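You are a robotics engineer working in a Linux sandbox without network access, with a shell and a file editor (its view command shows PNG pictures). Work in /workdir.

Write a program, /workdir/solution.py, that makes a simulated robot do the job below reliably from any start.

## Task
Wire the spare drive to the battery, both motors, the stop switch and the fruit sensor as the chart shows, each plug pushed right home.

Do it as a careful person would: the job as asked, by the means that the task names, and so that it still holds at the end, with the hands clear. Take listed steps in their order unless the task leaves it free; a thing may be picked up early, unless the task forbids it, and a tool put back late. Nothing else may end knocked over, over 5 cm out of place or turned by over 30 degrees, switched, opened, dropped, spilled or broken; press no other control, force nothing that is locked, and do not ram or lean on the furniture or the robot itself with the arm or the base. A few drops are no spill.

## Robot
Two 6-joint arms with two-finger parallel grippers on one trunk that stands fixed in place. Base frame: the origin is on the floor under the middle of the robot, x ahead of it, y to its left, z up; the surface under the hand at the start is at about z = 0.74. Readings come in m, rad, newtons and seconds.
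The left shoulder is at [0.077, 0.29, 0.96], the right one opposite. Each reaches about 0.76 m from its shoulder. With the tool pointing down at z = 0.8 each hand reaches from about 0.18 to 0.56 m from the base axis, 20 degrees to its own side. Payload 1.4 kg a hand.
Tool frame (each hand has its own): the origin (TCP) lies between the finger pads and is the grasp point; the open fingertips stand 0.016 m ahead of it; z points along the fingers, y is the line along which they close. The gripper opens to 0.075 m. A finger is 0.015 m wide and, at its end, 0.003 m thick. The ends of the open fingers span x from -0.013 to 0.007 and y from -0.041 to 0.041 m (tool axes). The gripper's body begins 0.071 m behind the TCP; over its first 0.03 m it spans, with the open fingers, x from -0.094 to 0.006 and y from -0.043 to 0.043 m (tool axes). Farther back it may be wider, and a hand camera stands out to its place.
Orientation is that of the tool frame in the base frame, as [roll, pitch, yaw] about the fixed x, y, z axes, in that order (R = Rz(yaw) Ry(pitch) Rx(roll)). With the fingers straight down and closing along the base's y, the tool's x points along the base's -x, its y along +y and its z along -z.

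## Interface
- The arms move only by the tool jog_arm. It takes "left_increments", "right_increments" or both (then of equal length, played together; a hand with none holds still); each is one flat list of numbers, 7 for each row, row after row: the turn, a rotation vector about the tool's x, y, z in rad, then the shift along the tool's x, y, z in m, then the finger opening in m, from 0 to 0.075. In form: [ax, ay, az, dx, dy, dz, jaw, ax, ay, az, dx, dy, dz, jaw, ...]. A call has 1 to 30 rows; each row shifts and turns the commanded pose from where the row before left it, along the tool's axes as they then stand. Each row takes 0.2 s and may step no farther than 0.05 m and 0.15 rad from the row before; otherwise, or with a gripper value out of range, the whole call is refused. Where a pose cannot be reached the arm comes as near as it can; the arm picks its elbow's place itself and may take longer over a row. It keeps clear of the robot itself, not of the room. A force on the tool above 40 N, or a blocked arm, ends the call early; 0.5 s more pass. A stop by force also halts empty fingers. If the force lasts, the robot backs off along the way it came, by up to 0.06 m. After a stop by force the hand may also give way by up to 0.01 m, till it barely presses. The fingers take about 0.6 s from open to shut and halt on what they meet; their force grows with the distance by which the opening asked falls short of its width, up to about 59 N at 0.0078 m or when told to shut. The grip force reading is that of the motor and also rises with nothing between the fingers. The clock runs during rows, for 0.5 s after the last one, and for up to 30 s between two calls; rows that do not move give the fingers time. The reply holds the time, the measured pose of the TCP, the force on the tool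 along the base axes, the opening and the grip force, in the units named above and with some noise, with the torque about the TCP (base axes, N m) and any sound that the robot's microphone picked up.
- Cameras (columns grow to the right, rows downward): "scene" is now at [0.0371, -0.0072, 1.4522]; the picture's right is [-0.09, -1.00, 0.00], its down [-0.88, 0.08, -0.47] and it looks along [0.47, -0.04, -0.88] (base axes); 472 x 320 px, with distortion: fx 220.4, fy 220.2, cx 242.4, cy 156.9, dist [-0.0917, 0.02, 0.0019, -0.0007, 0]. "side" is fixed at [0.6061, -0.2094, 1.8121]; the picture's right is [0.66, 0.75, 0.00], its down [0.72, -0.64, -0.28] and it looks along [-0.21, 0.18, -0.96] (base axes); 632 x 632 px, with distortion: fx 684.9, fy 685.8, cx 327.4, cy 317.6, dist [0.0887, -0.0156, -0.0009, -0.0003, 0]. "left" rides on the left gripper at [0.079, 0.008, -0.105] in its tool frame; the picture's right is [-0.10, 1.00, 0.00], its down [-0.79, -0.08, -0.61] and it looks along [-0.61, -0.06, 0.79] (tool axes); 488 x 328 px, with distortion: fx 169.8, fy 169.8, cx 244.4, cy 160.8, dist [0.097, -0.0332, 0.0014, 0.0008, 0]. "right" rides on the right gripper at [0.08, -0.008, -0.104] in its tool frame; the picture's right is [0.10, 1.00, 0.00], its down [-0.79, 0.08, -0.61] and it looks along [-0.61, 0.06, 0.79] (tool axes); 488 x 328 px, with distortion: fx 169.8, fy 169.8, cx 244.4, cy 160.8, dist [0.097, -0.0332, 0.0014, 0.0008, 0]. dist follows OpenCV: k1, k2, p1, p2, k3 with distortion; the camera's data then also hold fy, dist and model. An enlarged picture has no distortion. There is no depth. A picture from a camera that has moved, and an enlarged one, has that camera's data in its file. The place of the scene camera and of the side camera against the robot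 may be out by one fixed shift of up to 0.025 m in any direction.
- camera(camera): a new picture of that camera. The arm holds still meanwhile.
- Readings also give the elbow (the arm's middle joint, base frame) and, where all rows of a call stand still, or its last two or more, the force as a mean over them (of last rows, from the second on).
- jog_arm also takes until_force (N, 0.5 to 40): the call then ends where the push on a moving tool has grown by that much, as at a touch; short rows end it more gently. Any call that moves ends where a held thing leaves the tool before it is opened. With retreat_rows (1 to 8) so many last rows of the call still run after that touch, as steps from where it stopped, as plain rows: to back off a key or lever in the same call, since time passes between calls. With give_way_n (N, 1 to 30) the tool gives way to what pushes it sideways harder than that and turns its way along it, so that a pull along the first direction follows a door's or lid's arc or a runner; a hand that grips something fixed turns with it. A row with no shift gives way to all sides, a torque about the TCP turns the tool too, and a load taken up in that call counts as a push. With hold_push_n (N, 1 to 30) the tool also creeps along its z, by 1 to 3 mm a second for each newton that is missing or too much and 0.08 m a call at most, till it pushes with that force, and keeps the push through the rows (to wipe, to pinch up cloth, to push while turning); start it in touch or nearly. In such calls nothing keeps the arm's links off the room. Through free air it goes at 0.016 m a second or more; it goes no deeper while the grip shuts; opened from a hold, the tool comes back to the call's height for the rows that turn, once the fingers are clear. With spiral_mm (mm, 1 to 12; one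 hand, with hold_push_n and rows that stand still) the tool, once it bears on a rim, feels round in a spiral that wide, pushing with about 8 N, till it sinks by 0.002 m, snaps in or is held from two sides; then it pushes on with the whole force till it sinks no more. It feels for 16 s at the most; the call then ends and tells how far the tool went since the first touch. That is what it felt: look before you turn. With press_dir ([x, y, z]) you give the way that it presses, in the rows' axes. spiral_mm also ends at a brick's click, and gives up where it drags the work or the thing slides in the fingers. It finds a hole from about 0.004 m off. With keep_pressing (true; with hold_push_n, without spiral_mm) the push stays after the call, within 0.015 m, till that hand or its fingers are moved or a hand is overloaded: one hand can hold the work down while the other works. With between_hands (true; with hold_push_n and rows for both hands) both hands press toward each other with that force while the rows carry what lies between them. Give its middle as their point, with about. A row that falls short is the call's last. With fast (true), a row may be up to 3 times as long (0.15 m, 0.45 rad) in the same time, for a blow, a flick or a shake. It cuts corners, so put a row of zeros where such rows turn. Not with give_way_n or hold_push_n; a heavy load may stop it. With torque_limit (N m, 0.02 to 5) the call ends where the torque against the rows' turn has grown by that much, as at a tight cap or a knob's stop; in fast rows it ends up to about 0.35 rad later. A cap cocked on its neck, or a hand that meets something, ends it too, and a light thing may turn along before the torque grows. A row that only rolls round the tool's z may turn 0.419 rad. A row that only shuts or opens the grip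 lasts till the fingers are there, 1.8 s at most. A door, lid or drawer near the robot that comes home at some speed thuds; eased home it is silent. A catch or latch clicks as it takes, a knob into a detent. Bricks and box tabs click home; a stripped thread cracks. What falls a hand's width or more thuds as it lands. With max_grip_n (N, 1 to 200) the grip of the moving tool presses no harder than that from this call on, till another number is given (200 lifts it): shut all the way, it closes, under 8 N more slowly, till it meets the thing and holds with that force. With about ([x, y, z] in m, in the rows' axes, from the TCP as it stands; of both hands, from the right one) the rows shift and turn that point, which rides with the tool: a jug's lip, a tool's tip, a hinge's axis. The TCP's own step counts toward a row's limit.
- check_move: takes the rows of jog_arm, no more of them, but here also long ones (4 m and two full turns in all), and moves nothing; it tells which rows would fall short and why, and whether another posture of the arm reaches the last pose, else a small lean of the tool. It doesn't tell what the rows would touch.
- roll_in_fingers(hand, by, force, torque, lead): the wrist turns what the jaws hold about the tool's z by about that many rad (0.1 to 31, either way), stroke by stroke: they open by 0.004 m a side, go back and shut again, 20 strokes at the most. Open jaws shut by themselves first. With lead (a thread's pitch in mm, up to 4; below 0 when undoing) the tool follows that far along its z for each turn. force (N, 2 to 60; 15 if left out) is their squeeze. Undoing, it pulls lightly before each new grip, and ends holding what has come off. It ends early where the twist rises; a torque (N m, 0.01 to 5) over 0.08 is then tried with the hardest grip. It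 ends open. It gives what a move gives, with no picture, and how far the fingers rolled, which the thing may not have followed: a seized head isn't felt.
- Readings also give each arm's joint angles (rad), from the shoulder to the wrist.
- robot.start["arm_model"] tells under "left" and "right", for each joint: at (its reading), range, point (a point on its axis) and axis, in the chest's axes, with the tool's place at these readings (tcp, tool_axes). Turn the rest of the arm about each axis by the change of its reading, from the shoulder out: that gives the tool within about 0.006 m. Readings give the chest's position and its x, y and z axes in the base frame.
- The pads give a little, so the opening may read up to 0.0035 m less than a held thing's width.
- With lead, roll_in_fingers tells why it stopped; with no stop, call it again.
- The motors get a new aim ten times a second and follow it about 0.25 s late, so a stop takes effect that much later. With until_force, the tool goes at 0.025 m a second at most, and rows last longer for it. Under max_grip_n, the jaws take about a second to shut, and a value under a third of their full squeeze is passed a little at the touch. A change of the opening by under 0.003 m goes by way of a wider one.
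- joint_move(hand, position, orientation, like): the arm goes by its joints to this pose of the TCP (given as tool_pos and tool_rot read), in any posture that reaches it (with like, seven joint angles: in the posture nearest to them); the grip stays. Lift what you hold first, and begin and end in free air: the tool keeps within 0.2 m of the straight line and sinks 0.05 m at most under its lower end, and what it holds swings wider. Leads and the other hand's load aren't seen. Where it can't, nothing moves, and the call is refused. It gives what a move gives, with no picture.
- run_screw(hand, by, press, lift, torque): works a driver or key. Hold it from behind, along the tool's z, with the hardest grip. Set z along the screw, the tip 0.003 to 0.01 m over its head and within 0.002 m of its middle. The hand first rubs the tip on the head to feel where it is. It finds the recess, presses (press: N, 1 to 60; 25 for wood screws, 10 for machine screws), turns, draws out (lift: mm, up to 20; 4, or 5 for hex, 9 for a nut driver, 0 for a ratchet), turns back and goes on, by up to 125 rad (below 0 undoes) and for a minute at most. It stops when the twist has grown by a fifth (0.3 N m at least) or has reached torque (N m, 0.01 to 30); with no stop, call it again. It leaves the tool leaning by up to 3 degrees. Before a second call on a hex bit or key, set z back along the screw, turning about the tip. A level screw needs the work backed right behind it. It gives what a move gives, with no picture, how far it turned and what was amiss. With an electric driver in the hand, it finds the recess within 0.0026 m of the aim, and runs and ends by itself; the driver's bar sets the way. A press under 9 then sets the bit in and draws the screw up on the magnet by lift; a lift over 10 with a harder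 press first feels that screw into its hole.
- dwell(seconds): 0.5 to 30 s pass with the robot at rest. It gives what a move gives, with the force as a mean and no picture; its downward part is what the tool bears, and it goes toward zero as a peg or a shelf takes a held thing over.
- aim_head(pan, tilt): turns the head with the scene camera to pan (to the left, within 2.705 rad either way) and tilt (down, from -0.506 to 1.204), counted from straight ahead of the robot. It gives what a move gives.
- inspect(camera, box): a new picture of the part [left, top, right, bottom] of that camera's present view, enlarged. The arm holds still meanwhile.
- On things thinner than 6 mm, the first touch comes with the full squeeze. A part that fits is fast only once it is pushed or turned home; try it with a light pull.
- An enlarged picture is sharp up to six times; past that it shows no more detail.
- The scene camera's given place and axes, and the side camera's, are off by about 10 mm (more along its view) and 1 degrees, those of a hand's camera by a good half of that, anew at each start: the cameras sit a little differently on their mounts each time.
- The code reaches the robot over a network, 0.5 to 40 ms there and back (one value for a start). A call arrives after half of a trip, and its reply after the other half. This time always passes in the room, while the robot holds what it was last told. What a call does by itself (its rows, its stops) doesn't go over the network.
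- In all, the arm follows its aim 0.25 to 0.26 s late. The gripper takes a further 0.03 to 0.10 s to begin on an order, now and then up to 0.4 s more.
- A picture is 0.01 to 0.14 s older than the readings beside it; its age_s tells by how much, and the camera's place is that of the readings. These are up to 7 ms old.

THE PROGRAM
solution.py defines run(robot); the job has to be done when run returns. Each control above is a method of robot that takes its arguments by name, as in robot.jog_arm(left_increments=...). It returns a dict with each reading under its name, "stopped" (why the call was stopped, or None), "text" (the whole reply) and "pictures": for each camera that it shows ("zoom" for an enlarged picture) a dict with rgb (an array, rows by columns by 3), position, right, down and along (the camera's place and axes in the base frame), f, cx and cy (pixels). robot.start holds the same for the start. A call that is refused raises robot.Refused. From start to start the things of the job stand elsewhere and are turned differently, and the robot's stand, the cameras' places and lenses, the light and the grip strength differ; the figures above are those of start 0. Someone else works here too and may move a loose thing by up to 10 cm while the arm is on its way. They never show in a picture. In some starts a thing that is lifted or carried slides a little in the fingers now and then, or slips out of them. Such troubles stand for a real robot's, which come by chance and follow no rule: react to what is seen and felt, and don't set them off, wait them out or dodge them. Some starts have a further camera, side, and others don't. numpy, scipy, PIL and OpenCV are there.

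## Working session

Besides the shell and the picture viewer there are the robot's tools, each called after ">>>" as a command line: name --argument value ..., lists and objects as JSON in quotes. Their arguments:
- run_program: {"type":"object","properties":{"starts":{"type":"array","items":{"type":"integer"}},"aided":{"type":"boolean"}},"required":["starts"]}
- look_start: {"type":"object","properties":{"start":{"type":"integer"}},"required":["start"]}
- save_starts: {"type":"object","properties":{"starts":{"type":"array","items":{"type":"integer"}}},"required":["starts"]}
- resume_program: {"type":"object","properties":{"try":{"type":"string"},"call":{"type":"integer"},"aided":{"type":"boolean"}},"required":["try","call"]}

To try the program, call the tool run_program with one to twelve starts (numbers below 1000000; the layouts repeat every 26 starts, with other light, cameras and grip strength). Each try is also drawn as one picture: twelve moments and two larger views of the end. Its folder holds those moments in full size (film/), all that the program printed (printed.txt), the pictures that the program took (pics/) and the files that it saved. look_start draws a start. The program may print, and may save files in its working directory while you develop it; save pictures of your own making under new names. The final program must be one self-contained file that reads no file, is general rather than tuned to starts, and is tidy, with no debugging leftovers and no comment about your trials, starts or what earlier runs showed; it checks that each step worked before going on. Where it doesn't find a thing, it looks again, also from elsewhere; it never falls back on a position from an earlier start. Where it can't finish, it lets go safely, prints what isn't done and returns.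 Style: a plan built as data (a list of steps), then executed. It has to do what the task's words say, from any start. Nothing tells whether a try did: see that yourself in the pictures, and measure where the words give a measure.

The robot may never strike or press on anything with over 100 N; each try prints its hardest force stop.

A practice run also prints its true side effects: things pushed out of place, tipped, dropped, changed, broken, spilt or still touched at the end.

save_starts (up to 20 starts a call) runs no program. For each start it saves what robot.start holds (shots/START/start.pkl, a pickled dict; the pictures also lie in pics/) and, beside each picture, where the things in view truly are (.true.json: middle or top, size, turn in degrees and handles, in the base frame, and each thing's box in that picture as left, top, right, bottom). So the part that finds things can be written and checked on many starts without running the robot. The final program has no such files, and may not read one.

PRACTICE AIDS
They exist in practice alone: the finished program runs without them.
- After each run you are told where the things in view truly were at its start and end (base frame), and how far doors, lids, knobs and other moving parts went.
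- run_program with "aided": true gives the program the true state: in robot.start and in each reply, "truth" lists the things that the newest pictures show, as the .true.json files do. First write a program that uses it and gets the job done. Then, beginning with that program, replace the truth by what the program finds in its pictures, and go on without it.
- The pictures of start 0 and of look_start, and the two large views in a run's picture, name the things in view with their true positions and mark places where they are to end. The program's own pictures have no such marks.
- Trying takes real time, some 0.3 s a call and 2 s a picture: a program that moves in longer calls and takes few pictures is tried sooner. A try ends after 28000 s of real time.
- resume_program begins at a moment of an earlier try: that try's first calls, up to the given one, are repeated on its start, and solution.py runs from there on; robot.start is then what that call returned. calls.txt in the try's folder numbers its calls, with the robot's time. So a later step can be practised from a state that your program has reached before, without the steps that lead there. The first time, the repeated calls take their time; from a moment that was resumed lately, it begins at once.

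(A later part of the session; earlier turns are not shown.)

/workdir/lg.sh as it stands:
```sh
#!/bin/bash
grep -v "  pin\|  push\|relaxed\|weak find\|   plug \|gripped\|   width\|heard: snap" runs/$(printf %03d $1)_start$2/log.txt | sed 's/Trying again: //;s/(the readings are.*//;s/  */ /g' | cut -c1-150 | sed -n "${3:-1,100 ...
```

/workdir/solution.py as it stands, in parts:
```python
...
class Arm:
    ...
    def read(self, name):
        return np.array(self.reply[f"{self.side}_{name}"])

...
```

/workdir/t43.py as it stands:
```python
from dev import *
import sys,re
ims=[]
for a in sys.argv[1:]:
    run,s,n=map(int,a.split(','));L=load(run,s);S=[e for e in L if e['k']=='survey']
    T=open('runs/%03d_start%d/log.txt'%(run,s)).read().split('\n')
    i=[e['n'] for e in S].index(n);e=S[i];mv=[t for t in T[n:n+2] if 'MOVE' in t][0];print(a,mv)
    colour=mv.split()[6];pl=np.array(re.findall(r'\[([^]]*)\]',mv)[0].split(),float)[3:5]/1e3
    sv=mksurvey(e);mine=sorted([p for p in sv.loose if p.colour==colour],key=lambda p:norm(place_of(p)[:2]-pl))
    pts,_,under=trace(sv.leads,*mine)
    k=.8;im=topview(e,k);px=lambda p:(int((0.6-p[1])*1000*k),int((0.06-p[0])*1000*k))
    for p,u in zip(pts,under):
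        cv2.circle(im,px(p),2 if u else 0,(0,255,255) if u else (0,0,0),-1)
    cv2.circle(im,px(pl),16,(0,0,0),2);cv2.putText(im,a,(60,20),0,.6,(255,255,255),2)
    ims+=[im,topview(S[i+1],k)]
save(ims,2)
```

View /workdir/v/a.png

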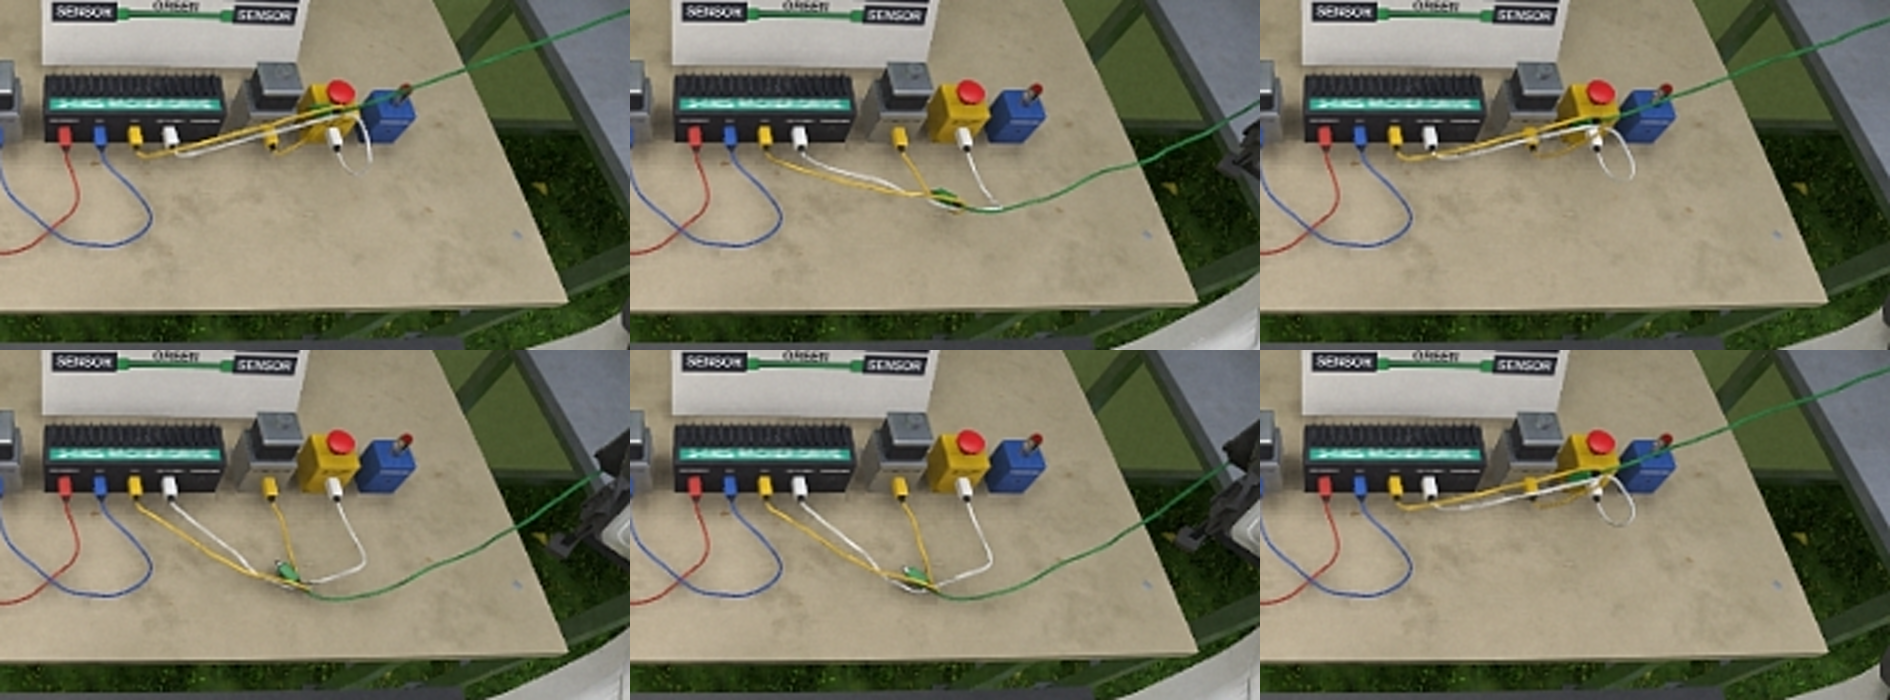

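```bash
cd /workdir && python t43.py 34,3129,91 34,3129,98 34,3129,160 34,3135,73 34,3135,81 2>&1 | cut -c1-150; ./lg.sh 34 3135 | grep MOVE | sed -n 5,9p
```

```text
34,3129,91 91 MOVE call 332 lay_down right green [  10  -11  -96 -138 -150    8] cov [] grasp 3.7 -> None [ -90 -140 -520] [  0 -96 -80  10]
34,3129,98 98 MOVE call 353 lay_down right green [   8  -12  -96 -139 -150    8] cov [] grasp 6.0 -> None [ -90 -140 -520] [  0 -96 -80  10]
34,3129,160 160 MOVE call 532 lay_down right green [   8  -11  -95 -139 -515    8] cov [] grasp 0.0 -> None [ -90 -160 -440] [   0 -352 -150   90]
34,3135,73 73 MOVE call 272 lay_down right white [  -1  -10 -101 -109 -390    8] cov [] grasp 0.8 -> None [ -90  -90 -480] [   0  -96 -110   50]
34,3135,81 81 MOVE call 304 lay_down right green [  9  -6 -90 -29 -40   8] cov [] grasp 4.9 -> None [ -75  -80 -360] [-58 -96 -80  10]
73 MOVE call 272 lay_down right white [ -1 -10 -101 -109 -390 8] cov [] grasp 0.8 -> None [ -90 -90 -480] [ 0 -96 -110 50]
81 MOVE call 304 lay_down right green [ 9 -6 -90 -29 -40 8] cov [] grasp 4.9 -> None [ -75 -80 -360] [-58 -96 -80 10]
89 MOVE call 343 lay_down right white [ 4 -1 74 -110 -19 8] cov [] grasp 3.9 -> None [ -90 -110 -440] [ 0 -243 -120 90]
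97 MOVE call 372 lay_down right green [ 3 -13 -115 -89 -378 8] cov [] grasp 2.7 -> None [ -90 -80 -500] [ 0 48 -80 30]
105 MOVE call 409 insert right yellow [ -5 -7 -92 -138 -494 8] cov [] grasp 0.0 -> Y port [ 90 -110 0] [ 0 -30 -150 -400]
```

View /workdir/v/a.png

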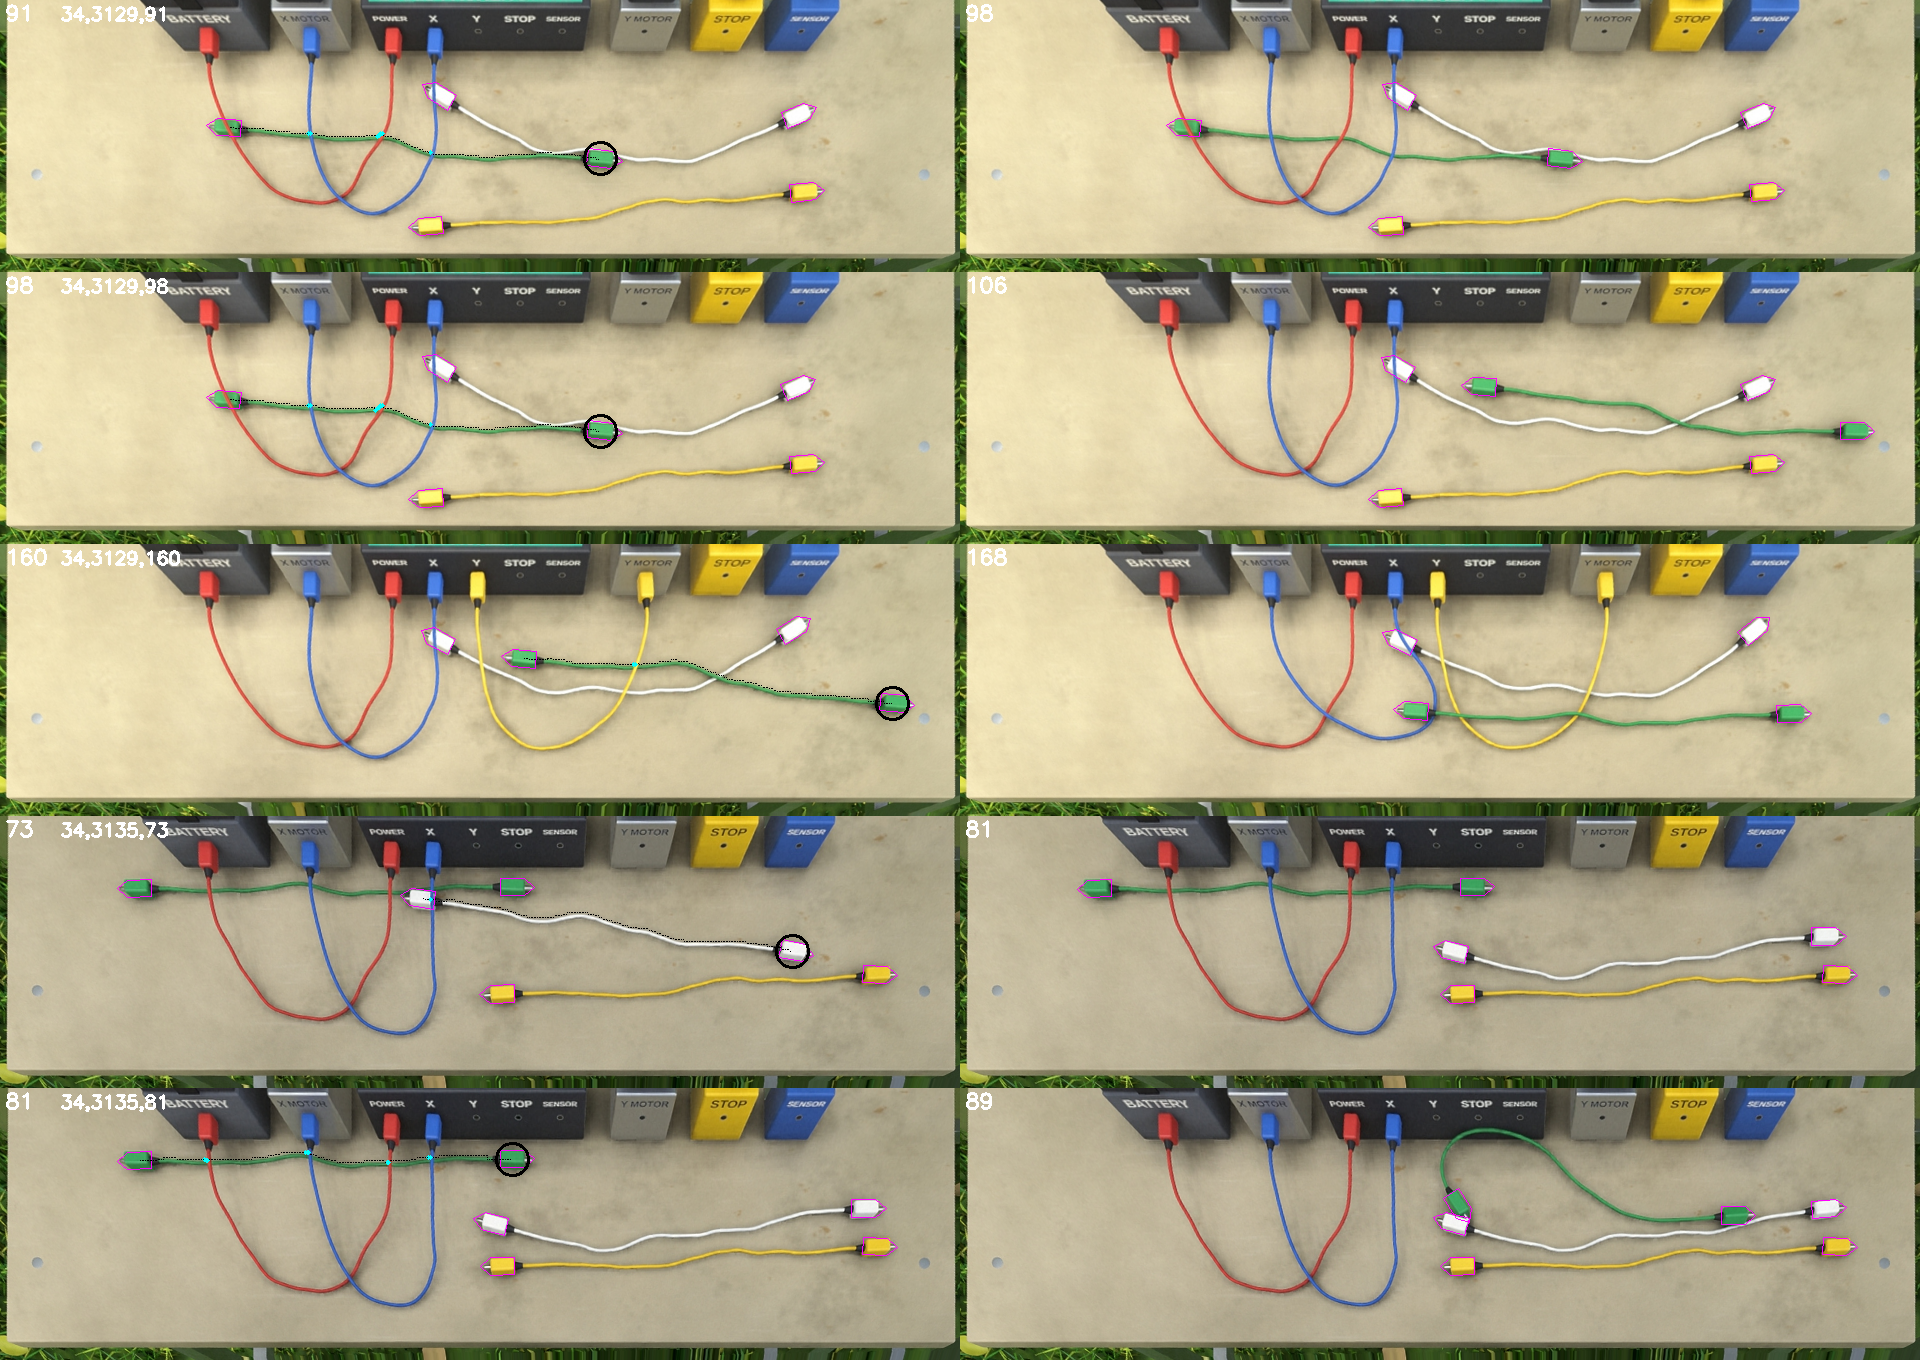

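```bash
cd /workdir && cat final_v2.py devrun.py > solution.py && python -c "import ast;ast.parse(open('solution.py').read())"
```

```text
(no output)
```

>>> run_program --starts '[4161,4163,4165,4170,4171,4172,4177,4178,4179,4180,4181,4182]'

```text
start 4161: the program ran to its end; ended at 683 s after 613 calls; force stops 0; side effects: none; picture: runs/036_start4161/film.png
truly, at the start (base frame, m): red lead middle [0.313, 0.052, 0.743]; red plug middle [0.365, 0.278, 0.748], turned 89.0 degrees; red plug middle [0.261, -0.175, 0.748], turned 48.0 degrees; blue lead middle [0.363, -0.195, 0.743]; blue plug middle [0.374, 0.038, 0.748], turned 41.0 degrees; blue plug middle [0.352, -0.427, 0.748], turned 121.0 degrees; yellow lead middle [0.28, -0.224, 0.743]; yellow plug middle [0.289, 0.008, 0.748], turned 86.0 degrees; yellow plug middle [0.271, -0.457, 0.748], turned 110.0 degrees; white lead middle [0.372, -0.277, 0.743]; white plug middle [0.38, -0.044, 0.748], turned 80.0 degrees; white plug middle [0.363, -0.51, 0.748], turned 49.0 degrees; green lead middle [0.415, 0.084, 0.743]; green plug middle [0.418, 0.316, 0.748], turned 64.0 degrees; green plug middle [0.413, -0.149, 0.748], turned 68.0 degrees
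truly, at the end (base frame, m): red lead middle [0.356, 0.108, 0.761]; red plug middle [0.47, 0.0, 0.78], turned 107.0 degrees; red plug middle [0.47, 0.22, 0.78], turned 90.0 degrees; blue lead middle [0.355, -0.003, 0.762]; blue plug middle [0.469, 0.097, 0.78], turned -89.0 degrees; blue plug middle [0.469, -0.051, 0.78], turned 152.0 degrees; yellow lead middle [0.354, -0.198, 0.76]; yellow plug middle [0.469, -0.298, 0.781], turned 90.0 degrees; yellow plug middle [0.469, -0.101, 0.78], turned -86.0 degrees; white lead middle [0.359, -0.274, 0.763]; white plug middle [0.47, -0.395, 0.78], turned 90.0 degrees; white plug middle [0.469, -0.151, 0.78], turned -3.0 degrees; green lead middle [0.366, -0.34, 0.764]; green plug middle [0.469, -0.483, 0.78], turned 86.0 degrees; green plug middle [0.469, -0.201, 0.78], turned -65.0 degrees
moves RRbBBgYYWWGG cpu 50 calls 613 ['All ten plugs are home.']

start 4163: the program ran to its end; ended at 722 s after 617 calls; force stops 0; side effects: none; picture: runs/036_start4163/film.png
truly, at the start (base frame, m): red lead middle [0.402, 0.097, 0.743]; red plug middle [0.459, 0.323, 0.748], turned 145.0 degrees; red plug middle [0.339, -0.127, 0.748], turned 97.0 degrees; blue lead middle [0.451, -0.298, 0.743]; blue plug middle [0.452, -0.066, 0.748], turned 43.0 degrees; blue plug middle [0.451, -0.531, 0.748], turned 124.0 degrees; yellow lead middle [0.316, -0.228, 0.743]; yellow plug middle [0.326, 0.005, 0.748], turned 106.0 degrees; yellow plug middle [0.307, -0.46, 0.748], turned 142.0 degrees; white lead middle [0.415, -0.232, 0.743]; white plug middle [0.424, 0.001, 0.748], turned 94.0 degrees; white plug middle [0.407, -0.465, 0.748], turned 87.0 degrees; green lead middle [0.401, 0.033, 0.744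]; green plug middle [0.393, 0.266, 0.748], turned 41.0 degrees; green plug middle [0.402, -0.2, 0.748], turned 120.0 degrees; wiring chart middle [0.697, -0.206, 0.873], turned -94.0 degrees
truly, at the end (base frame, m): red lead middle [0.356, 0.11, 0.76]; red plug middle [0.469, 0.001, 0.78], turned -76.0 degrees; red plug middle [0.469, 0.22, 0.78], turned 90.0 degrees; blue lead middle [0.356, 0.002, 0.76]; blue plug middle [0.47, -0.05, 0.78], turned 84.0 degrees; blue plug middle [0.469, 0.097, 0.78], turned 93.0 degrees; yellow lead middle [0.354, -0.198, 0.76]; yellow plug middle [0.469, -0.298, 0.78], turned 90.0 degrees; yellow plug middle [0.469, -0.101, 0.78], turned -75.0 degrees; white lead middle [0.359, -0.274, 0.763]; white plug middle [0.469, -0.395, 0.781], turned 90.0 degrees; white plug middle [0.469, -0.151, 0.78], turned -70.0 degrees; green lead middle [0.366, -0.341, 0.765]; green plug middle [0.469, -0.484, 0.78], turned 86.0 degrees; green plug middle [0.469, -0.201, 0.781], turned -59.0 degrees
moves RRbBBgYYWWGG cpu 46 calls 617 ['All ten plugs are home.']

start 4165: the program ran to its end; ended at 690 s after 628 calls; force stops 0; side effects: none; picture: runs/036_start4165/film.png
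truly, at the start (base frame, m): red lead middle [0.348, 0.158, 0.743]; red plug middle [0.363, 0.39, 0.748], turned 134.0 degrees; red plug middle [0.332, -0.074, 0.748], turned 50.0 degrees; blue lead middle [0.496, -0.166, 0.743]; blue plug middle [0.485, 0.066, 0.748], turned 46.0 degrees; blue plug middle [0.507, -0.399, 0.748], turned 127.0 degrees; yellow lead middle [0.354, -0.166, 0.743]; yellow plug middle [0.369, 0.067, 0.748], turned 106.0 degrees; yellow plug middle [0.34, -0.398, 0.748], turned 144.0 degrees; white lead middle [0.429, -0.198, 0.743]; white plug middle [0.428, 0.035, 0.748], turned 82.0 degrees; white plug middle [0.428, -0.43, 0.748], turned 51.0 degrees; green lead middle [0.515, 0.208, 0.743]; green plug middle [0.534, 0.438, 0.748], turned 49.0 degrees; green plug middle [0.509, -0.025, 0.748], turned 62.0 degrees
truly, at the end (base frame, m): red lead middle [0.406, 0.211, 0.761]; red plug middle [0.519, 0.101, 0.78], turned -86.0 degrees; red plug middle [0.519, 0.32, 0.781], turned 90.0 degrees; blue lead middle [0.401, 0.116, 0.761]; blue plug middle [0.519, 0.05, 0.78], turned 151.0 degrees; blue plug middle [0.519, 0.198, 0.78], turned 90.0 degrees; yellow lead middle [0.404, -0.097, 0.759]; yellow plug middle [0.519, -0.198, 0.78], turned 91.0 degrees; yellow plug middle [0.52, 0.0, 0.78], turned 96.0 degrees; white lead middle [0.409, -0.176, 0.762]; white plug middle [0.519, -0.295, 0.781], turned 90.0 degrees; white plug middle [0.519, -0.051, 0.78], turned -95.0 degrees; green lead middle [0.417, -0.241, 0.766]; green plug middle [0.519, -0.385, 0.781], turned 89.0 degrees; green plug middle [0.519, -0.1, 0.781], turned 17.0 degrees
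moves RRBBgYYWWGG cpu 45 calls 628 ['All ten plugs are home.']

start 4170: the program ran to its end; ended at 693 s after 600 calls; force stops 0; side effects: none; picture: runs/036_start4170/film.png
truly, at the start (base frame, m): red lead middle [0.381, 0.116, 0.743]; red plug middle [0.366, 0.348, 0.748], turned 139.0 degrees; red plug middle [0.395, -0.117, 0.748], turned 60.0 degrees; blue lead middle [0.489, -0.204, 0.743]; blue plug middle [0.501, 0.028, 0.748], turned 40.0 degrees; blue plug middle [0.479, -0.437, 0.748], turned 121.0 degrees; yellow lead middle [0.379, -0.302, 0.743]; yellow plug middle [0.345, -0.072, 0.748], turned 113.0 degrees; yellow plug middle [0.413, -0.533, 0.748], turned 118.0 degrees; white lead middle [0.409, -0.206, 0.744]; white plug middle [0.43, 0.026, 0.748], turned 84.0 degrees; white plug middle [0.37, -0.435, 0.748], turned -96.0 degrees; green lead middle [0.458, 0.157, 0.743]; green plug middle [0.453, 0.39, 0.748], turned 68.0 degrees; green plug middle [0.463, -0.075, 0.748], turned 68.0 degrees
truly, at the end (base frame, m): red lead middle [0.41, 0.149, 0.761]; red plug middle [0.519, 0.049, 0.78], turned -92.0 degrees; red plug middle [0.519, 0.27, 0.78], turned 90.0 degrees; blue lead middle [0.401, 0.064, 0.762]; blue plug middle [0.519, 0.149, 0.78], turned -93.0 degrees; blue plug middle [0.519, -0.001, 0.78], turned -83.0 degrees; yellow lead middle [0.404, -0.146, 0.761]; yellow plug middle [0.519, -0.05, 0.78], turned -130.0 degrees; yellow plug middle [0.519, -0.248, 0.781], turned -90.0 degrees; white lead middle [0.408, -0.224, 0.762]; white plug middle [0.52, -0.345, 0.78], turned 89.0 degrees; white plug middle [0.519, -0.101, 0.78], turned -93.0 degrees; green lead middle [0.416, -0.291, 0.764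]; green plug middle [0.519, -0.434, 0.78], turned 86.0 degrees; green plug middle [0.519, -0.151, 0.78], turned 66.0 degrees
moves RRbBBgYYWWGG cpu 49 calls 600 ['All ten plugs are home.']

start 4171: the program ran to its end; ended at 708 s after 612 calls; force stops 1, the hardest at 40 N; side effects: none; picture: runs/036_start4171/film.png
truly, at the start (base frame, m): red lead middle [0.33, 0.112, 0.743]; red plug middle [0.345, 0.344, 0.748], turned 134.0 degrees; red plug middle [0.314, -0.121, 0.748], turned 50.0 degrees; blue lead middle [0.472, -0.172, 0.743]; blue plug middle [0.474, 0.06, 0.748], turned 43.0 degrees; blue plug middle [0.472, -0.405, 0.748], turned 124.0 degrees; yellow lead middle [0.347, -0.12, 0.743]; yellow plug middle [0.35, 0.113, 0.748], turned 109.0 degrees; yellow plug middle [0.344, -0.353, 0.748], turned 147.0 degrees; white lead middle [0.42, -0.098, 0.743]; white plug middle [0.412, 0.135, 0.748], turned -85.0 degrees; white plug middle [0.417, -0.33, 0.748], turned 97.0 degrees; green lead middle [0.427, 0.109, 0.743]; green plug middle [0.456, 0.34, 0.748], turned 81.0 degrees; green plug middle [0.401, -0.122, 0.748], turned 96.0 degrees
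truly, at the end (base frame, m): red lead middle [0.41, 0.199, 0.761]; red plug middle [0.519, 0.099, 0.78], turned 168.0 degrees; red plug middle [0.519, 0.32, 0.78], turned 91.0 degrees; blue lead middle [0.402, 0.127, 0.759]; blue plug middle [0.519, 0.049, 0.78], turned 103.0 degrees; blue plug middle [0.519, 0.199, 0.78], turned 87.0 degrees; yellow lead middle [0.404, -0.096, 0.759]; yellow plug middle [0.519, -0.198, 0.78], turned 90.0 degrees; yellow plug middle [0.519, 0.0, 0.779], turned -155.0 degrees; white lead middle [0.409, -0.175, 0.763]; white plug middle [0.519, -0.295, 0.781], turned 90.0 degrees; white plug middle [0.519, -0.051, 0.78], turned -65.0 degrees; green lead middle [0.416, -0.243, 0.765]; green plug middle [0.519, -0.385, 0.78], turned 90.0 degrees; green plug middle [0.519, -0.101, 0.78], turned -87.0 degrees
moves RRBBgYyyYWWGG cpu 50 calls 612 ['yellow lead: stopped in row 3 (right hand): the force', 'All ten plugs are home.']

start 4172: the program ran to its end; ended at 802 s after 692 calls; force stops 0; side effects: none; picture: runs/036_start4172/film.png
truly, at the start (base frame, m): red lead middle [0.498, 0.103, 0.743]; red plug middle [0.431, 0.321, 0.748], turned 147.0 degrees; red plug middle [0.504, -0.126, 0.748], turned -43.0 degrees; blue lead middle [0.481, -0.115, 0.743]; blue plug middle [0.469, 0.117, 0.748], turned 96.0 degrees; blue plug middle [0.484, -0.348, 0.748], turned 100.0 degrees; yellow lead middle [0.355, -0.22, 0.743]; yellow plug middle [0.332, 0.012, 0.748], turned 115.0 degrees; yellow plug middle [0.377, -0.452, 0.748], turned 153.0 degrees; white lead middle [0.413, -0.165, 0.743]; white plug middle [0.414, 0.068, 0.748], turned 82.0 degrees; white plug middle [0.411, -0.398, 0.748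], turned 51.0 degrees; green lead middle [0.51, 0.204, 0.744]; green plug middle [0.485, 0.429, 0.748], turned -125.0 degrees; green plug middle [0.52, -0.023, 0.748], turned 86.0 degrees
truly, at the end (base frame, m): red lead middle [0.406, 0.209, 0.76]; red plug middle [0.519, 0.101, 0.78], turned -81.0 degrees; red plug middle [0.52, 0.32, 0.78], turned 90.0 degrees; blue lead middle [0.418, 0.077, 0.763]; blue plug middle [0.519, 0.197, 0.78], turned -87.0 degrees; blue plug middle [0.519, 0.049, 0.78], turned 45.0 degrees; yellow lead middle [0.417, -0.14, 0.769]; yellow plug middle [0.519, -0.001, 0.78], turned 119.0 degrees; yellow plug middle [0.519, -0.198, 0.78], turned -90.0 degrees; white lead middle [0.409, -0.172, 0.764]; white plug middle [0.519, -0.295, 0.781], turned 90.0 degrees; white plug middle [0.519, -0.051, 0.78], turned -175.0 degrees; green lead middle [0.418, -0.243, 0.764]; green plug middle [0.519, -0.101, 0.78], turned -93.0 degrees; green plug middle [0.519, -0.385, 0.781], turned -90.0 degrees
moves RRbBBggYYWWGGG cpu 51 calls 692 ['All ten plugs are home.']

start 4177: the program ran to its end; ended at 818 s after 709 calls; force stops 2, the hardest at 40 N; side effects: none; picture: runs/036_start4177/film.png
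truly, at the start (base frame, m): red lead middle [0.352, 0.196, 0.744]; red plug middle [0.312, 0.424, 0.748], turned -166.0 degrees; red plug middle [0.413, -0.029, 0.748], turned -54.0 degrees; blue lead middle [0.499, -0.137, 0.743]; blue plug middle [0.491, 0.095, 0.748], turned 45.0 degrees; blue plug middle [0.508, -0.37, 0.748], turned 126.0 degrees; yellow lead middle [0.467, -0.032, 0.743]; yellow plug middle [0.47, 0.201, 0.748], turned 109.0 degrees; yellow plug middle [0.463, -0.265, 0.748], turned 146.0 degrees; white lead middle [0.378, -0.028, 0.743]; white plug middle [0.382, 0.205, 0.748], turned 71.0 degrees; white plug middle [0.386, -0.261, 0.748], turned 93.0 degrees; green lead middle [0.368, 0.226, 0.744]; green plug middle [0.418, 0.452, 0.748], turned -148.0 degrees; green plug middle [0.324, -0.001, 0.748], turned 59.0 degrees
truly, at the end (base frame, m): red lead middle [0.406, 0.309, 0.761]; red plug middle [0.519, 0.201, 0.78], turned -132.0 degrees; red plug middle [0.519, 0.42, 0.78], turned 91.0 degrees; blue lead middle [0.401, 0.218, 0.761]; blue plug middle [0.519, 0.15, 0.78], turned 74.0 degrees; blue plug middle [0.519, 0.298, 0.781], turned 90.0 degrees; yellow lead middle [0.424, 0.026, 0.763]; yellow plug middle [0.519, 0.1, 0.78], turned 89.0 degrees; yellow plug middle [0.519, -0.098, 0.78], turned -132.0 degrees; white lead middle [0.41, -0.075, 0.762]; white plug middle [0.519, -0.195, 0.78], turned 91.0 degrees; white plug middle [0.519, 0.049, 0.78], turned 21.0 degrees; green lead middle [0.416, -0.143, 0.765]; green plug middle [0.519, -0.285, 0.78], turned 91.0 degrees; green plug middle [0.519, -0.001, 0.78], turned -91.0 degrees
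moves RRBBBbBggYyYWWGG cpu 51 calls 709 ['blue lead: stopped in row 3 (left hand): the force on', 'blue lead: stopped in row 3 (left hand): the force on', 'All ten plugs are home.']

start 4178: the program ran to its end; ended at 719 s after 604 calls; force stops 0; side effects: none; picture: runs/036_start4178/film.png
truly, at the start (base frame, m): red lead middle [0.374, 0.063, 0.743]; red plug middle [0.394, 0.295, 0.748], turned 95.0 degrees; red plug middle [0.328, -0.164, 0.748], turned 72.0 degrees; blue lead middle [0.484, -0.125, 0.743]; blue plug middle [0.499, 0.107, 0.748], turned 81.0 degrees; blue plug middle [0.453, -0.356, 0.748], turned -65.0 degrees; yellow lead middle [0.336, -0.115, 0.743]; yellow plug middle [0.344, 0.117, 0.748], turned 93.0 degrees; yellow plug middle [0.325, -0.348, 0.748], turned 132.0 degrees; white lead middle [0.456, -0.195, 0.743]; white plug middle [0.422, 0.035, 0.748], turned 93.0 degrees; white plug middle [0.488, -0.426, 0.748], turned 93.0 degrees; green lead middle [0.445, 0.142, 0.743]; green plug middle [0.429, 0.374, 0.748], turned 106.0 degrees; green plug middle [0.459, -0.09, 0.748], turned 93.0 degrees
truly, at the end (base frame, m): red lead middle [0.406, 0.21, 0.761]; red plug middle [0.519, 0.101, 0.78], turned -96.0 degrees; red plug middle [0.519, 0.32, 0.781], turned 90.0 degrees; blue lead middle [0.4, 0.131, 0.761]; blue plug middle [0.519, 0.199, 0.78], turned -93.0 degrees; blue plug middle [0.519, 0.051, 0.78], turned 119.0 degrees; yellow lead middle [0.404, -0.102, 0.759]; yellow plug middle [0.519, -0.199, 0.78], turned 93.0 degrees; yellow plug middle [0.519, -0.001, 0.78], turned -116.0 degrees; white lead middle [0.409, -0.173, 0.763]; white plug middle [0.519, -0.295, 0.781], turned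 90.0 degrees; white plug middle [0.519, -0.051, 0.78], turned 148.0 degrees; green lead middle [0.417, -0.244, 0.765]; green plug middle [0.519, -0.385, 0.781], turned 90.0 degrees; green plug middle [0.519, -0.101, 0.78], turned 134.0 degrees
moves RRbBBgYYWWGG cpu 45 calls 604 ['All ten plugs are home.']

start 4179: the program ran to its end; ended at 737 s after 630 calls; force stops 0; side effects: none; picture: runs/036_start4179/film.png
truly, at the start (base frame, m): red lead middle [0.305, 0.024, 0.743]; red plug middle [0.326, 0.255, 0.748], turned 86.0 degrees; red plug middle [0.278, -0.208, 0.748], turned -98.0 degrees; blue lead middle [0.431, -0.298, 0.743]; blue plug middle [0.439, -0.065, 0.748], turned 41.0 degrees; blue plug middle [0.424, -0.531, 0.748], turned 122.0 degrees; yellow lead middle [0.296, -0.313, 0.744]; yellow plug middle [0.318, -0.084, 0.748], turned -104.0 degrees; yellow plug middle [0.295, -0.544, 0.748], turned -110.0 degrees; white lead middle [0.313, -0.275, 0.743]; white plug middle [0.269, -0.047, 0.748], turned 92.0 degrees; white plug middle [0.351, -0.505, 0.748], turned 91.0 degrees; green lead middle [0.405, 0.066, 0.743]; green plug middle [0.402, 0.299, 0.748], turned 65.0 degrees; green plug middle [0.408, -0.167, 0.748], turned 69.0 degrees
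truly, at the end (base frame, m): red lead middle [0.36, 0.102, 0.76]; red plug middle [0.469, -0.001, 0.78], turned -82.0 degrees; red plug middle [0.469, 0.22, 0.78], turned 90.0 degrees; blue lead middle [0.365, -0.012, 0.759]; blue plug middle [0.47, -0.051, 0.78], turned 89.0 degrees; blue plug middle [0.469, 0.098, 0.78], turned 91.0 degrees; yellow lead middle [0.354, -0.199, 0.759]; yellow plug middle [0.47, -0.298, 0.78], turned 92.0 degrees; yellow plug middle [0.469, -0.101, 0.78], turned -80.0 degrees; white lead middle [0.359, -0.27, 0.763]; white plug middle [0.469, -0.394, 0.78], turned 88.0 degrees; white plug middle [0.469, -0.151, 0.78], turned -50.0 degrees; green lead middle [0.367, -0.34, 0.765]; green plug middle [0.469, -0.484, 0.78], turned 88.0 degrees; green plug middle [0.469, -0.2, 0.78], turned 66.0 degrees
moves RRbBBgYYYWWGG cpu 50 calls 630 ['yellow lead: the fingers did not shut on the yellow p', 'All ten plugs are home.']

start 4180: the program ran to its end; ended at 681 s after 594 calls; force stops 0; side effects: none; picture: runs/036_start4180/film.png
truly, at the start (base frame, m): red lead middle [0.303, 0.093, 0.743]; red plug middle [0.272, 0.323, 0.748], turned -122.0 degrees; red plug middle [0.343, -0.137, 0.748], turned 141.0 degrees; blue lead middle [0.443, -0.232, 0.743]; blue plug middle [0.438, 0.001, 0.748], turned 44.0 degrees; blue plug middle [0.449, -0.464, 0.748], turned 125.0 degrees; yellow lead middle [0.339, -0.148, 0.743]; yellow plug middle [0.381, 0.08, 0.748], turned 96.0 degrees; yellow plug middle [0.323, -0.38, 0.748], turned 137.0 degrees; white lead middle [0.36, -0.255, 0.743]; white plug middle [0.37, -0.023, 0.748], turned 72.0 degrees; white plug middle [0.348, -0.488, 0.748], turned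 55.0 degrees; green lead middle [0.344, 0.134, 0.744]; green plug middle [0.409, 0.357, 0.748], turned 131.0 degrees; green plug middle [0.285, -0.09, 0.748], turned -66.0 degrees
truly, at the end (base frame, m): red lead middle [0.36, 0.15, 0.76]; red plug middle [0.469, 0.049, 0.78], turned -83.0 degrees; red plug middle [0.47, 0.27, 0.78], turned 90.0 degrees; blue lead middle [0.356, 0.055, 0.759]; blue plug middle [0.469, -0.001, 0.78], turned -76.0 degrees; blue plug middle [0.469, 0.149, 0.78], turned 88.0 degrees; yellow lead middle [0.354, -0.152, 0.758]; yellow plug middle [0.469, -0.248, 0.78], turned 91.0 degrees; yellow plug middle [0.469, -0.05, 0.779], turned -128.0 degrees; white lead middle [0.359, -0.226, 0.762]; white plug middle [0.47, -0.345, 0.78], turned 90.0 degrees; white plug middle [0.469, -0.101, 0.78], turned -91.0 degrees; green lead middle [0.367, -0.293, 0.766]; green plug middle [0.469, -0.435, 0.781], turned 90.0 degrees; green plug middle [0.469, -0.151, 0.78], turned -62.0 degrees
moves RRBBgYYWWGG cpu 46 calls 594 ['All ten plugs are home.']

start 4181: the program ran to its end; ended at 755 s after 686 calls; force stops 0; side effects: none; picture: runs/036_start4181/film.png
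truly, at the start (base frame, m): red lead middle [0.398, 0.177, 0.747]; red plug middle [0.358, 0.406, 0.748], turned 110.0 degrees; red plug middle [0.447, -0.049, 0.752], turned -70.0 degrees; blue lead middle [0.512, -0.183, 0.743]; blue plug middle [0.492, 0.049, 0.748], turned 48.0 degrees; blue plug middle [0.532, -0.415, 0.748], turned 129.0 degrees; yellow lead middle [0.361, -0.037, 0.744]; yellow plug middle [0.36, 0.196, 0.748], turned 40.0 degrees; yellow plug middle [0.374, -0.269, 0.748], turned 154.0 degrees; white lead middle [0.383, -0.141, 0.743]; white plug middle [0.329, 0.084, 0.748], turned -61.0 degrees; white plug middle [0.436, -0.367, 0.748], turned -64.0 degrees; green lead middle [0.435, 0.223, 0.743]; green plug middle [0.432, 0.456, 0.748], turned 52.0 degrees; green plug middle [0.439, -0.01, 0.748], turned -83.0 degrees
truly, at the end (base frame, m): red lead middle [0.408, 0.262, 0.759]; red plug middle [0.519, 0.37, 0.78], turned 130.0 degrees; red plug middle [0.519, 0.15, 0.78], turned -39.0 degrees; blue lead middle [0.401, 0.183, 0.76]; blue plug middle [0.52, 0.248, 0.781], turned 146.0 degrees; blue plug middle [0.519, 0.101, 0.78], turned 96.0 degrees; yellow lead middle [0.404, -0.046, 0.759]; yellow plug middle [0.52, -0.148, 0.78], turned 90.0 degrees; yellow plug middle [0.519, 0.049, 0.78], turned -137.0 degrees; white lead middle [0.41, -0.128, 0.76]; white plug middle [0.519, -0.245, 0.781], turned -175.0 degrees; white plug middle [0.519, -0.001, 0.78], turned -93.0 degrees; green lead middle [0.418, -0.193, 0.763]; green plug middle [0.519, -0.335, 0.78], turned 90.0 degrees; green plug middle [0.519, -0.05, 0.78], turned 18.0 degrees
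moves RRbBBgYYWWGG cpu 48 calls 686 ['All ten plugs are home.']

start 4182: the program ran to its end; ended at 732 s after 632 calls; force stops 0; side effects: none; picture: runs/036_start4182/film.png
truly, at the start (base frame, m): red lead middle [0.396, 0.174, 0.743]; red plug middle [0.39, 0.406, 0.748], turned 133.0 degrees; red plug middle [0.401, -0.059, 0.748], turned 98.0 degrees; blue lead middle [0.491, -0.155, 0.743]; blue plug middle [0.474, 0.077, 0.748], turned 47.0 degrees; blue plug middle [0.509, -0.388, 0.748], turned 128.0 degrees; yellow lead middle [0.359, -0.155, 0.743]; yellow plug middle [0.368, 0.076, 0.748], turned -113.0 degrees; yellow plug middle [0.349, -0.388, 0.748], turned -103.0 degrees; white lead middle [0.393, -0.095, 0.749]; white plug middle [0.304, 0.115, 0.748], turned -8.0 degrees; white plug middle [0.399, -0.317, 0.748], turned 107.0 degrees; green lead middle [0.463, 0.179, 0.743]; green plug middle [0.46, 0.412, 0.748], turned 65.0 degrees; green plug middle [0.466, -0.053, 0.748], turned 69.0 degrees
truly, at the end (base frame, m): red lead middle [0.406, 0.211, 0.761]; red plug middle [0.519, 0.101, 0.78], turned -76.0 degrees; red plug middle [0.519, 0.32, 0.78], turned 90.0 degrees; blue lead middle [0.417, 0.081, 0.762]; blue plug middle [0.519, 0.197, 0.78], turned -88.0 degrees; blue plug middle [0.519, 0.049, 0.78], turned 111.0 degrees; yellow lead middle [0.405, -0.098, 0.759]; yellow plug middle [0.519, -0.198, 0.78], turned 168.0 degrees; yellow plug middle [0.519, -0.001, 0.78], turned -47.0 degrees; white lead middle [0.411, -0.172, 0.76]; white plug middle [0.519, -0.051, 0.78], turned 92.0 degrees; white plug middle [0.519, -0.295, 0.781], turned -90.0 degrees; green lead middle [0.418, -0.243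, 0.763]; green plug middle [0.519, -0.385, 0.781], turned 90.0 degrees; green plug middle [0.519, -0.101, 0.78], turned -94.0 degrees
moves RRbBBgYYWWGG cpu 49 calls 632 ['All ten plugs are home.']
```

```bash
cd /workdir && ls && wc -l final_v2.py solution.py && cat lg.sh && ./lg.sh 36 4177 | head -150
```

```text
ba.pkl
ba.py
ba2.pkl
ba2.py
base0.py
dev.py
devrun.py
emb.py
exp1.py
exp10.py
exp2.py
exp3.py
exp4.py
exp5.py
exp6.py
exp7.py
exp8.py
exp9.py
final_v1.py
final_v2.py
geo1.py
kin.py
kinlib.py
lay.pkl
ld.py
lg.sh
mk.sh
mkfinal.py
mkres.py
mont.py
o1.txt
o2.txt
pics
q.py
r1.py
runs
shots
show.py
snaps.py
solution.py
src
src_v1
src_v2
src_v3
src_v4
src_v5
src_v6
src_v6b
start0
sv.py
t1.py
t10.py
t11.py
t12.py
t13.py
t14.py
t15.py
t16.py
t17.py
t18.py
t19.py
t2.pkl
t2.py
t20.py
t21.py
t22.py
t23.py
t24.pkl
t24.py
t25.py
t26.py
t27.py
t28.py
t29.py
t3.py
t30.py
t31.py
t32.py
t33.py
t34.py
t35.py
t36.py
t37.py
t38.py
t39.py
t4.py
t40.py
t41.py
t42.pkl
t42.py
t43.py
t44.py
t45.py
t46.py
t47.py
t48.py
t49.py
t5.py
t50.py
t6.py
t7.py
t8.pkl
t8.py
t9.py
v
x1.py
x2.py
  1752 final_v2.py
  1844 solution.py
  3596 total
#!/bin/bash
grep -v "  pin\|  push\|relaxed\|weak find\|   plug \|gripped\|   width\|heard: snap" runs/$(printf %03d $1)_start$2/log.txt | sed 's/Trying again: //;s/(the readings are.*//;s/  */ /g' | cut -c1-150 | sed -n "${3:-1,100}p"
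0 cal left 9 [-0.2 -1. 0.6 1.1 -0.7 -1.7 -0.2 0.4 0.2] [ 5.3 2.6 10.9] [-0.0021 -0.0058 0.0093 -0.0023]
1 cal right 9 [-0.1 -1.3 0.6 -1. -0.1 1.8 0. -0.1 -0.2] [ 3.6 -3.6 -2.9] [-0.0015 0.0039 0.0099 -0.0012]
2 survey t=90 cpu=11 [] 10 
3 MOVE call 97 insert left red [ 2 -9 102 -222 325 8] cov [] grasp 0.0 -> POWER port [ -90 -110 100] [ 0 203 -120 520]
9 aloft F [-3. -2.9 -3.8]
21 survey t=145 cpu=14 [-0.2] 9 
22 MOVE call 140 insert left red [ -4 4 72 -126 474 8] cov [] grasp 0.0 -> battery [ 90 -100 280] None
38 survey t=191 cpu=16 [-0.2, -0.7] 8 
39 MOVE call 187 insert left blue [ -4 -12 93 -43 -5 8] cov [] grasp 3.0 -> X port [ -90 -100 20] [ 0 -468 -120 480]
45 aloft F [-3. -2.1 -3. ]
57 survey t=254 cpu=19 [-0.2, -0.1, -0.8] 7 
58 MOVE call 235 insert left blue [ -7 -7 61 -131 385 8] cov [14] grasp 3.9 -> X motor [ 90 -100 260] None
62 TEXT stopped in row 3 (left hand): the force on the tool passed its limit at 40 N 
63 PRINT Setback with the blue lead: stopped in row 3 (left hand): the force on the tool passed its limit at 40 N 
66 survey t=276 cpu=20 [-0.2, -0.1, -0.7] {'X motor'} 7 
67 MOVE call 256 insert left blue [ -6 -7 60 -131 384 8] cov [14] grasp 4.7 -> X motor [ 90 -100 260] None
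71 TEXT stopped in row 3 (left hand): the force on the tool passed its limit at 40 N 
72 PRINT Setback with the blue lead: stopped in row 3 (left hand): the force on the tool passed its limit at 40 N 
75 survey t=297 cpu=22 [-0.2, -0.1, -0.7] {'X motor'} 7 
76 MOVE call 276 lay_down left blue [ -6 -7 61 -131 385 8] cov [14] grasp 7.7 -> None [ 90 -90 220] None
85 survey t=330 cpu=24 [-0.1, -0.0, -0.7] {'X motor'} 7 
86 MOVE call 304 insert left blue [ -6 -7 40 -94 230 8] cov [] grasp 1.5 -> X motor [ 75 -150 220] None
102 survey t=369 cpu=26 [-0.0, -0.9, 0.1, -0.6] 6 
103 MOVE call 345 lay_down left green [ 11 -8 -120 -188 -93 7] cov [] grasp 0.0 -> None [ -15 -110 0] [ -16 -108 -140 520]
109 aloft F [-2. -2.4 -4.1]
110 survey t=422 cpu=29 [-0.0, -0.8, -0.1, -0.6] 6 
111 MOVE call 378 lay_down right green [ 9 -5 -29 -112 -4 8] cov [] grasp 0.8 -> None [ -90 -100 -520] [ 0 400 -120 10]
117 aloft F [3.4 4. 3.6]
118 survey t=469 cpu=32 [-0.0, -0.7, -0.0, -0.6] 6 
119 MOVE call 411 insert right yellow [ -1 2 -93 -72 -364 8] cov [] grasp 0.0 -> Y motor [ 90 -100 -180] [ 0 -98 -150 -520]
125 aloft F [-2.2 1.3 -3.5]
138 survey t=540 cpu=35 [-0.0, -0.7, -0.1, 0.5, -0.6] 5 
139 MOVE call 466 lay_down right yellow [ -10 3 -60 -135 -497 8] cov [14 16 20 22 24] grasp 1.5 -> None [ 45 -110 0] None
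145 survey t=570 cpu=37 [-0.0, -0.7, -0.0, 0.6, -0.6] 5 
146 MOVE call 490 insert left yellow [ 6 -2 60 -105 -3 8] cov [] grasp 0.0 -> Y port [ 45 -110 -60] None
162 survey t=613 cpu=40 [0.0, -0.7, -0.1, 0.7, 0.3, -0.6] 4 
163 MOVE call 535 insert right white [ 0 -6 -88 -148 -361 8] cov [] grasp 0.8 -> STOP port [ 90 -110 -80] [ 0 -298 -130 -480]
169 aloft F [-1. 1. -3.9]
180 survey t=671 cpu=43 [0.0, -0.4, -0.7, 0.0, 0.7, 0.4, -0.5] 3 
181 MOVE call 581 insert right white [ 0 -5 -83 -139 -438 8] cov [] grasp 0.0 -> stop switch [ -75 -90 -320] None
200 survey t=715 cpu=46 [0.0, -0.3, -0.7, -0.0, 0.7, 0.4, -0.6, -0.4] 2 
201 MOVE call 624 insert right green [ 8 -9 -74 -77 -515 8] cov [] grasp 0.0 -> SENSOR port [ 90 -130 -160] [ 0 -424 -120 -520]
207 aloft F [-2. 0.4 -2.9]
220 TEXT right hand out of reach, approached as far as the arm can: row 27 (row 27: joint 4 at its end (1 is at the shoulder); short by 0.027 m and 0.
221 survey t=776 cpu=49 [-0.0, 0.2, -0.3, -0.7, -0.0, 0.7, 0.5, -0.5, -0.3] 1 
222 MOVE call 672 insert right green [ 8 -7 -65 -136 -442 8] cov [] grasp 0.0 -> fruit sensor [ -75 -110 -380] None
241 survey t=818 cpu=51 [-0.0, 0.3, -0.3, -0.7, -0.0, 0.7, 0.5, -0.5, -0.1, -0.2] 0 
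242 PRINT All ten plugs are home.
```

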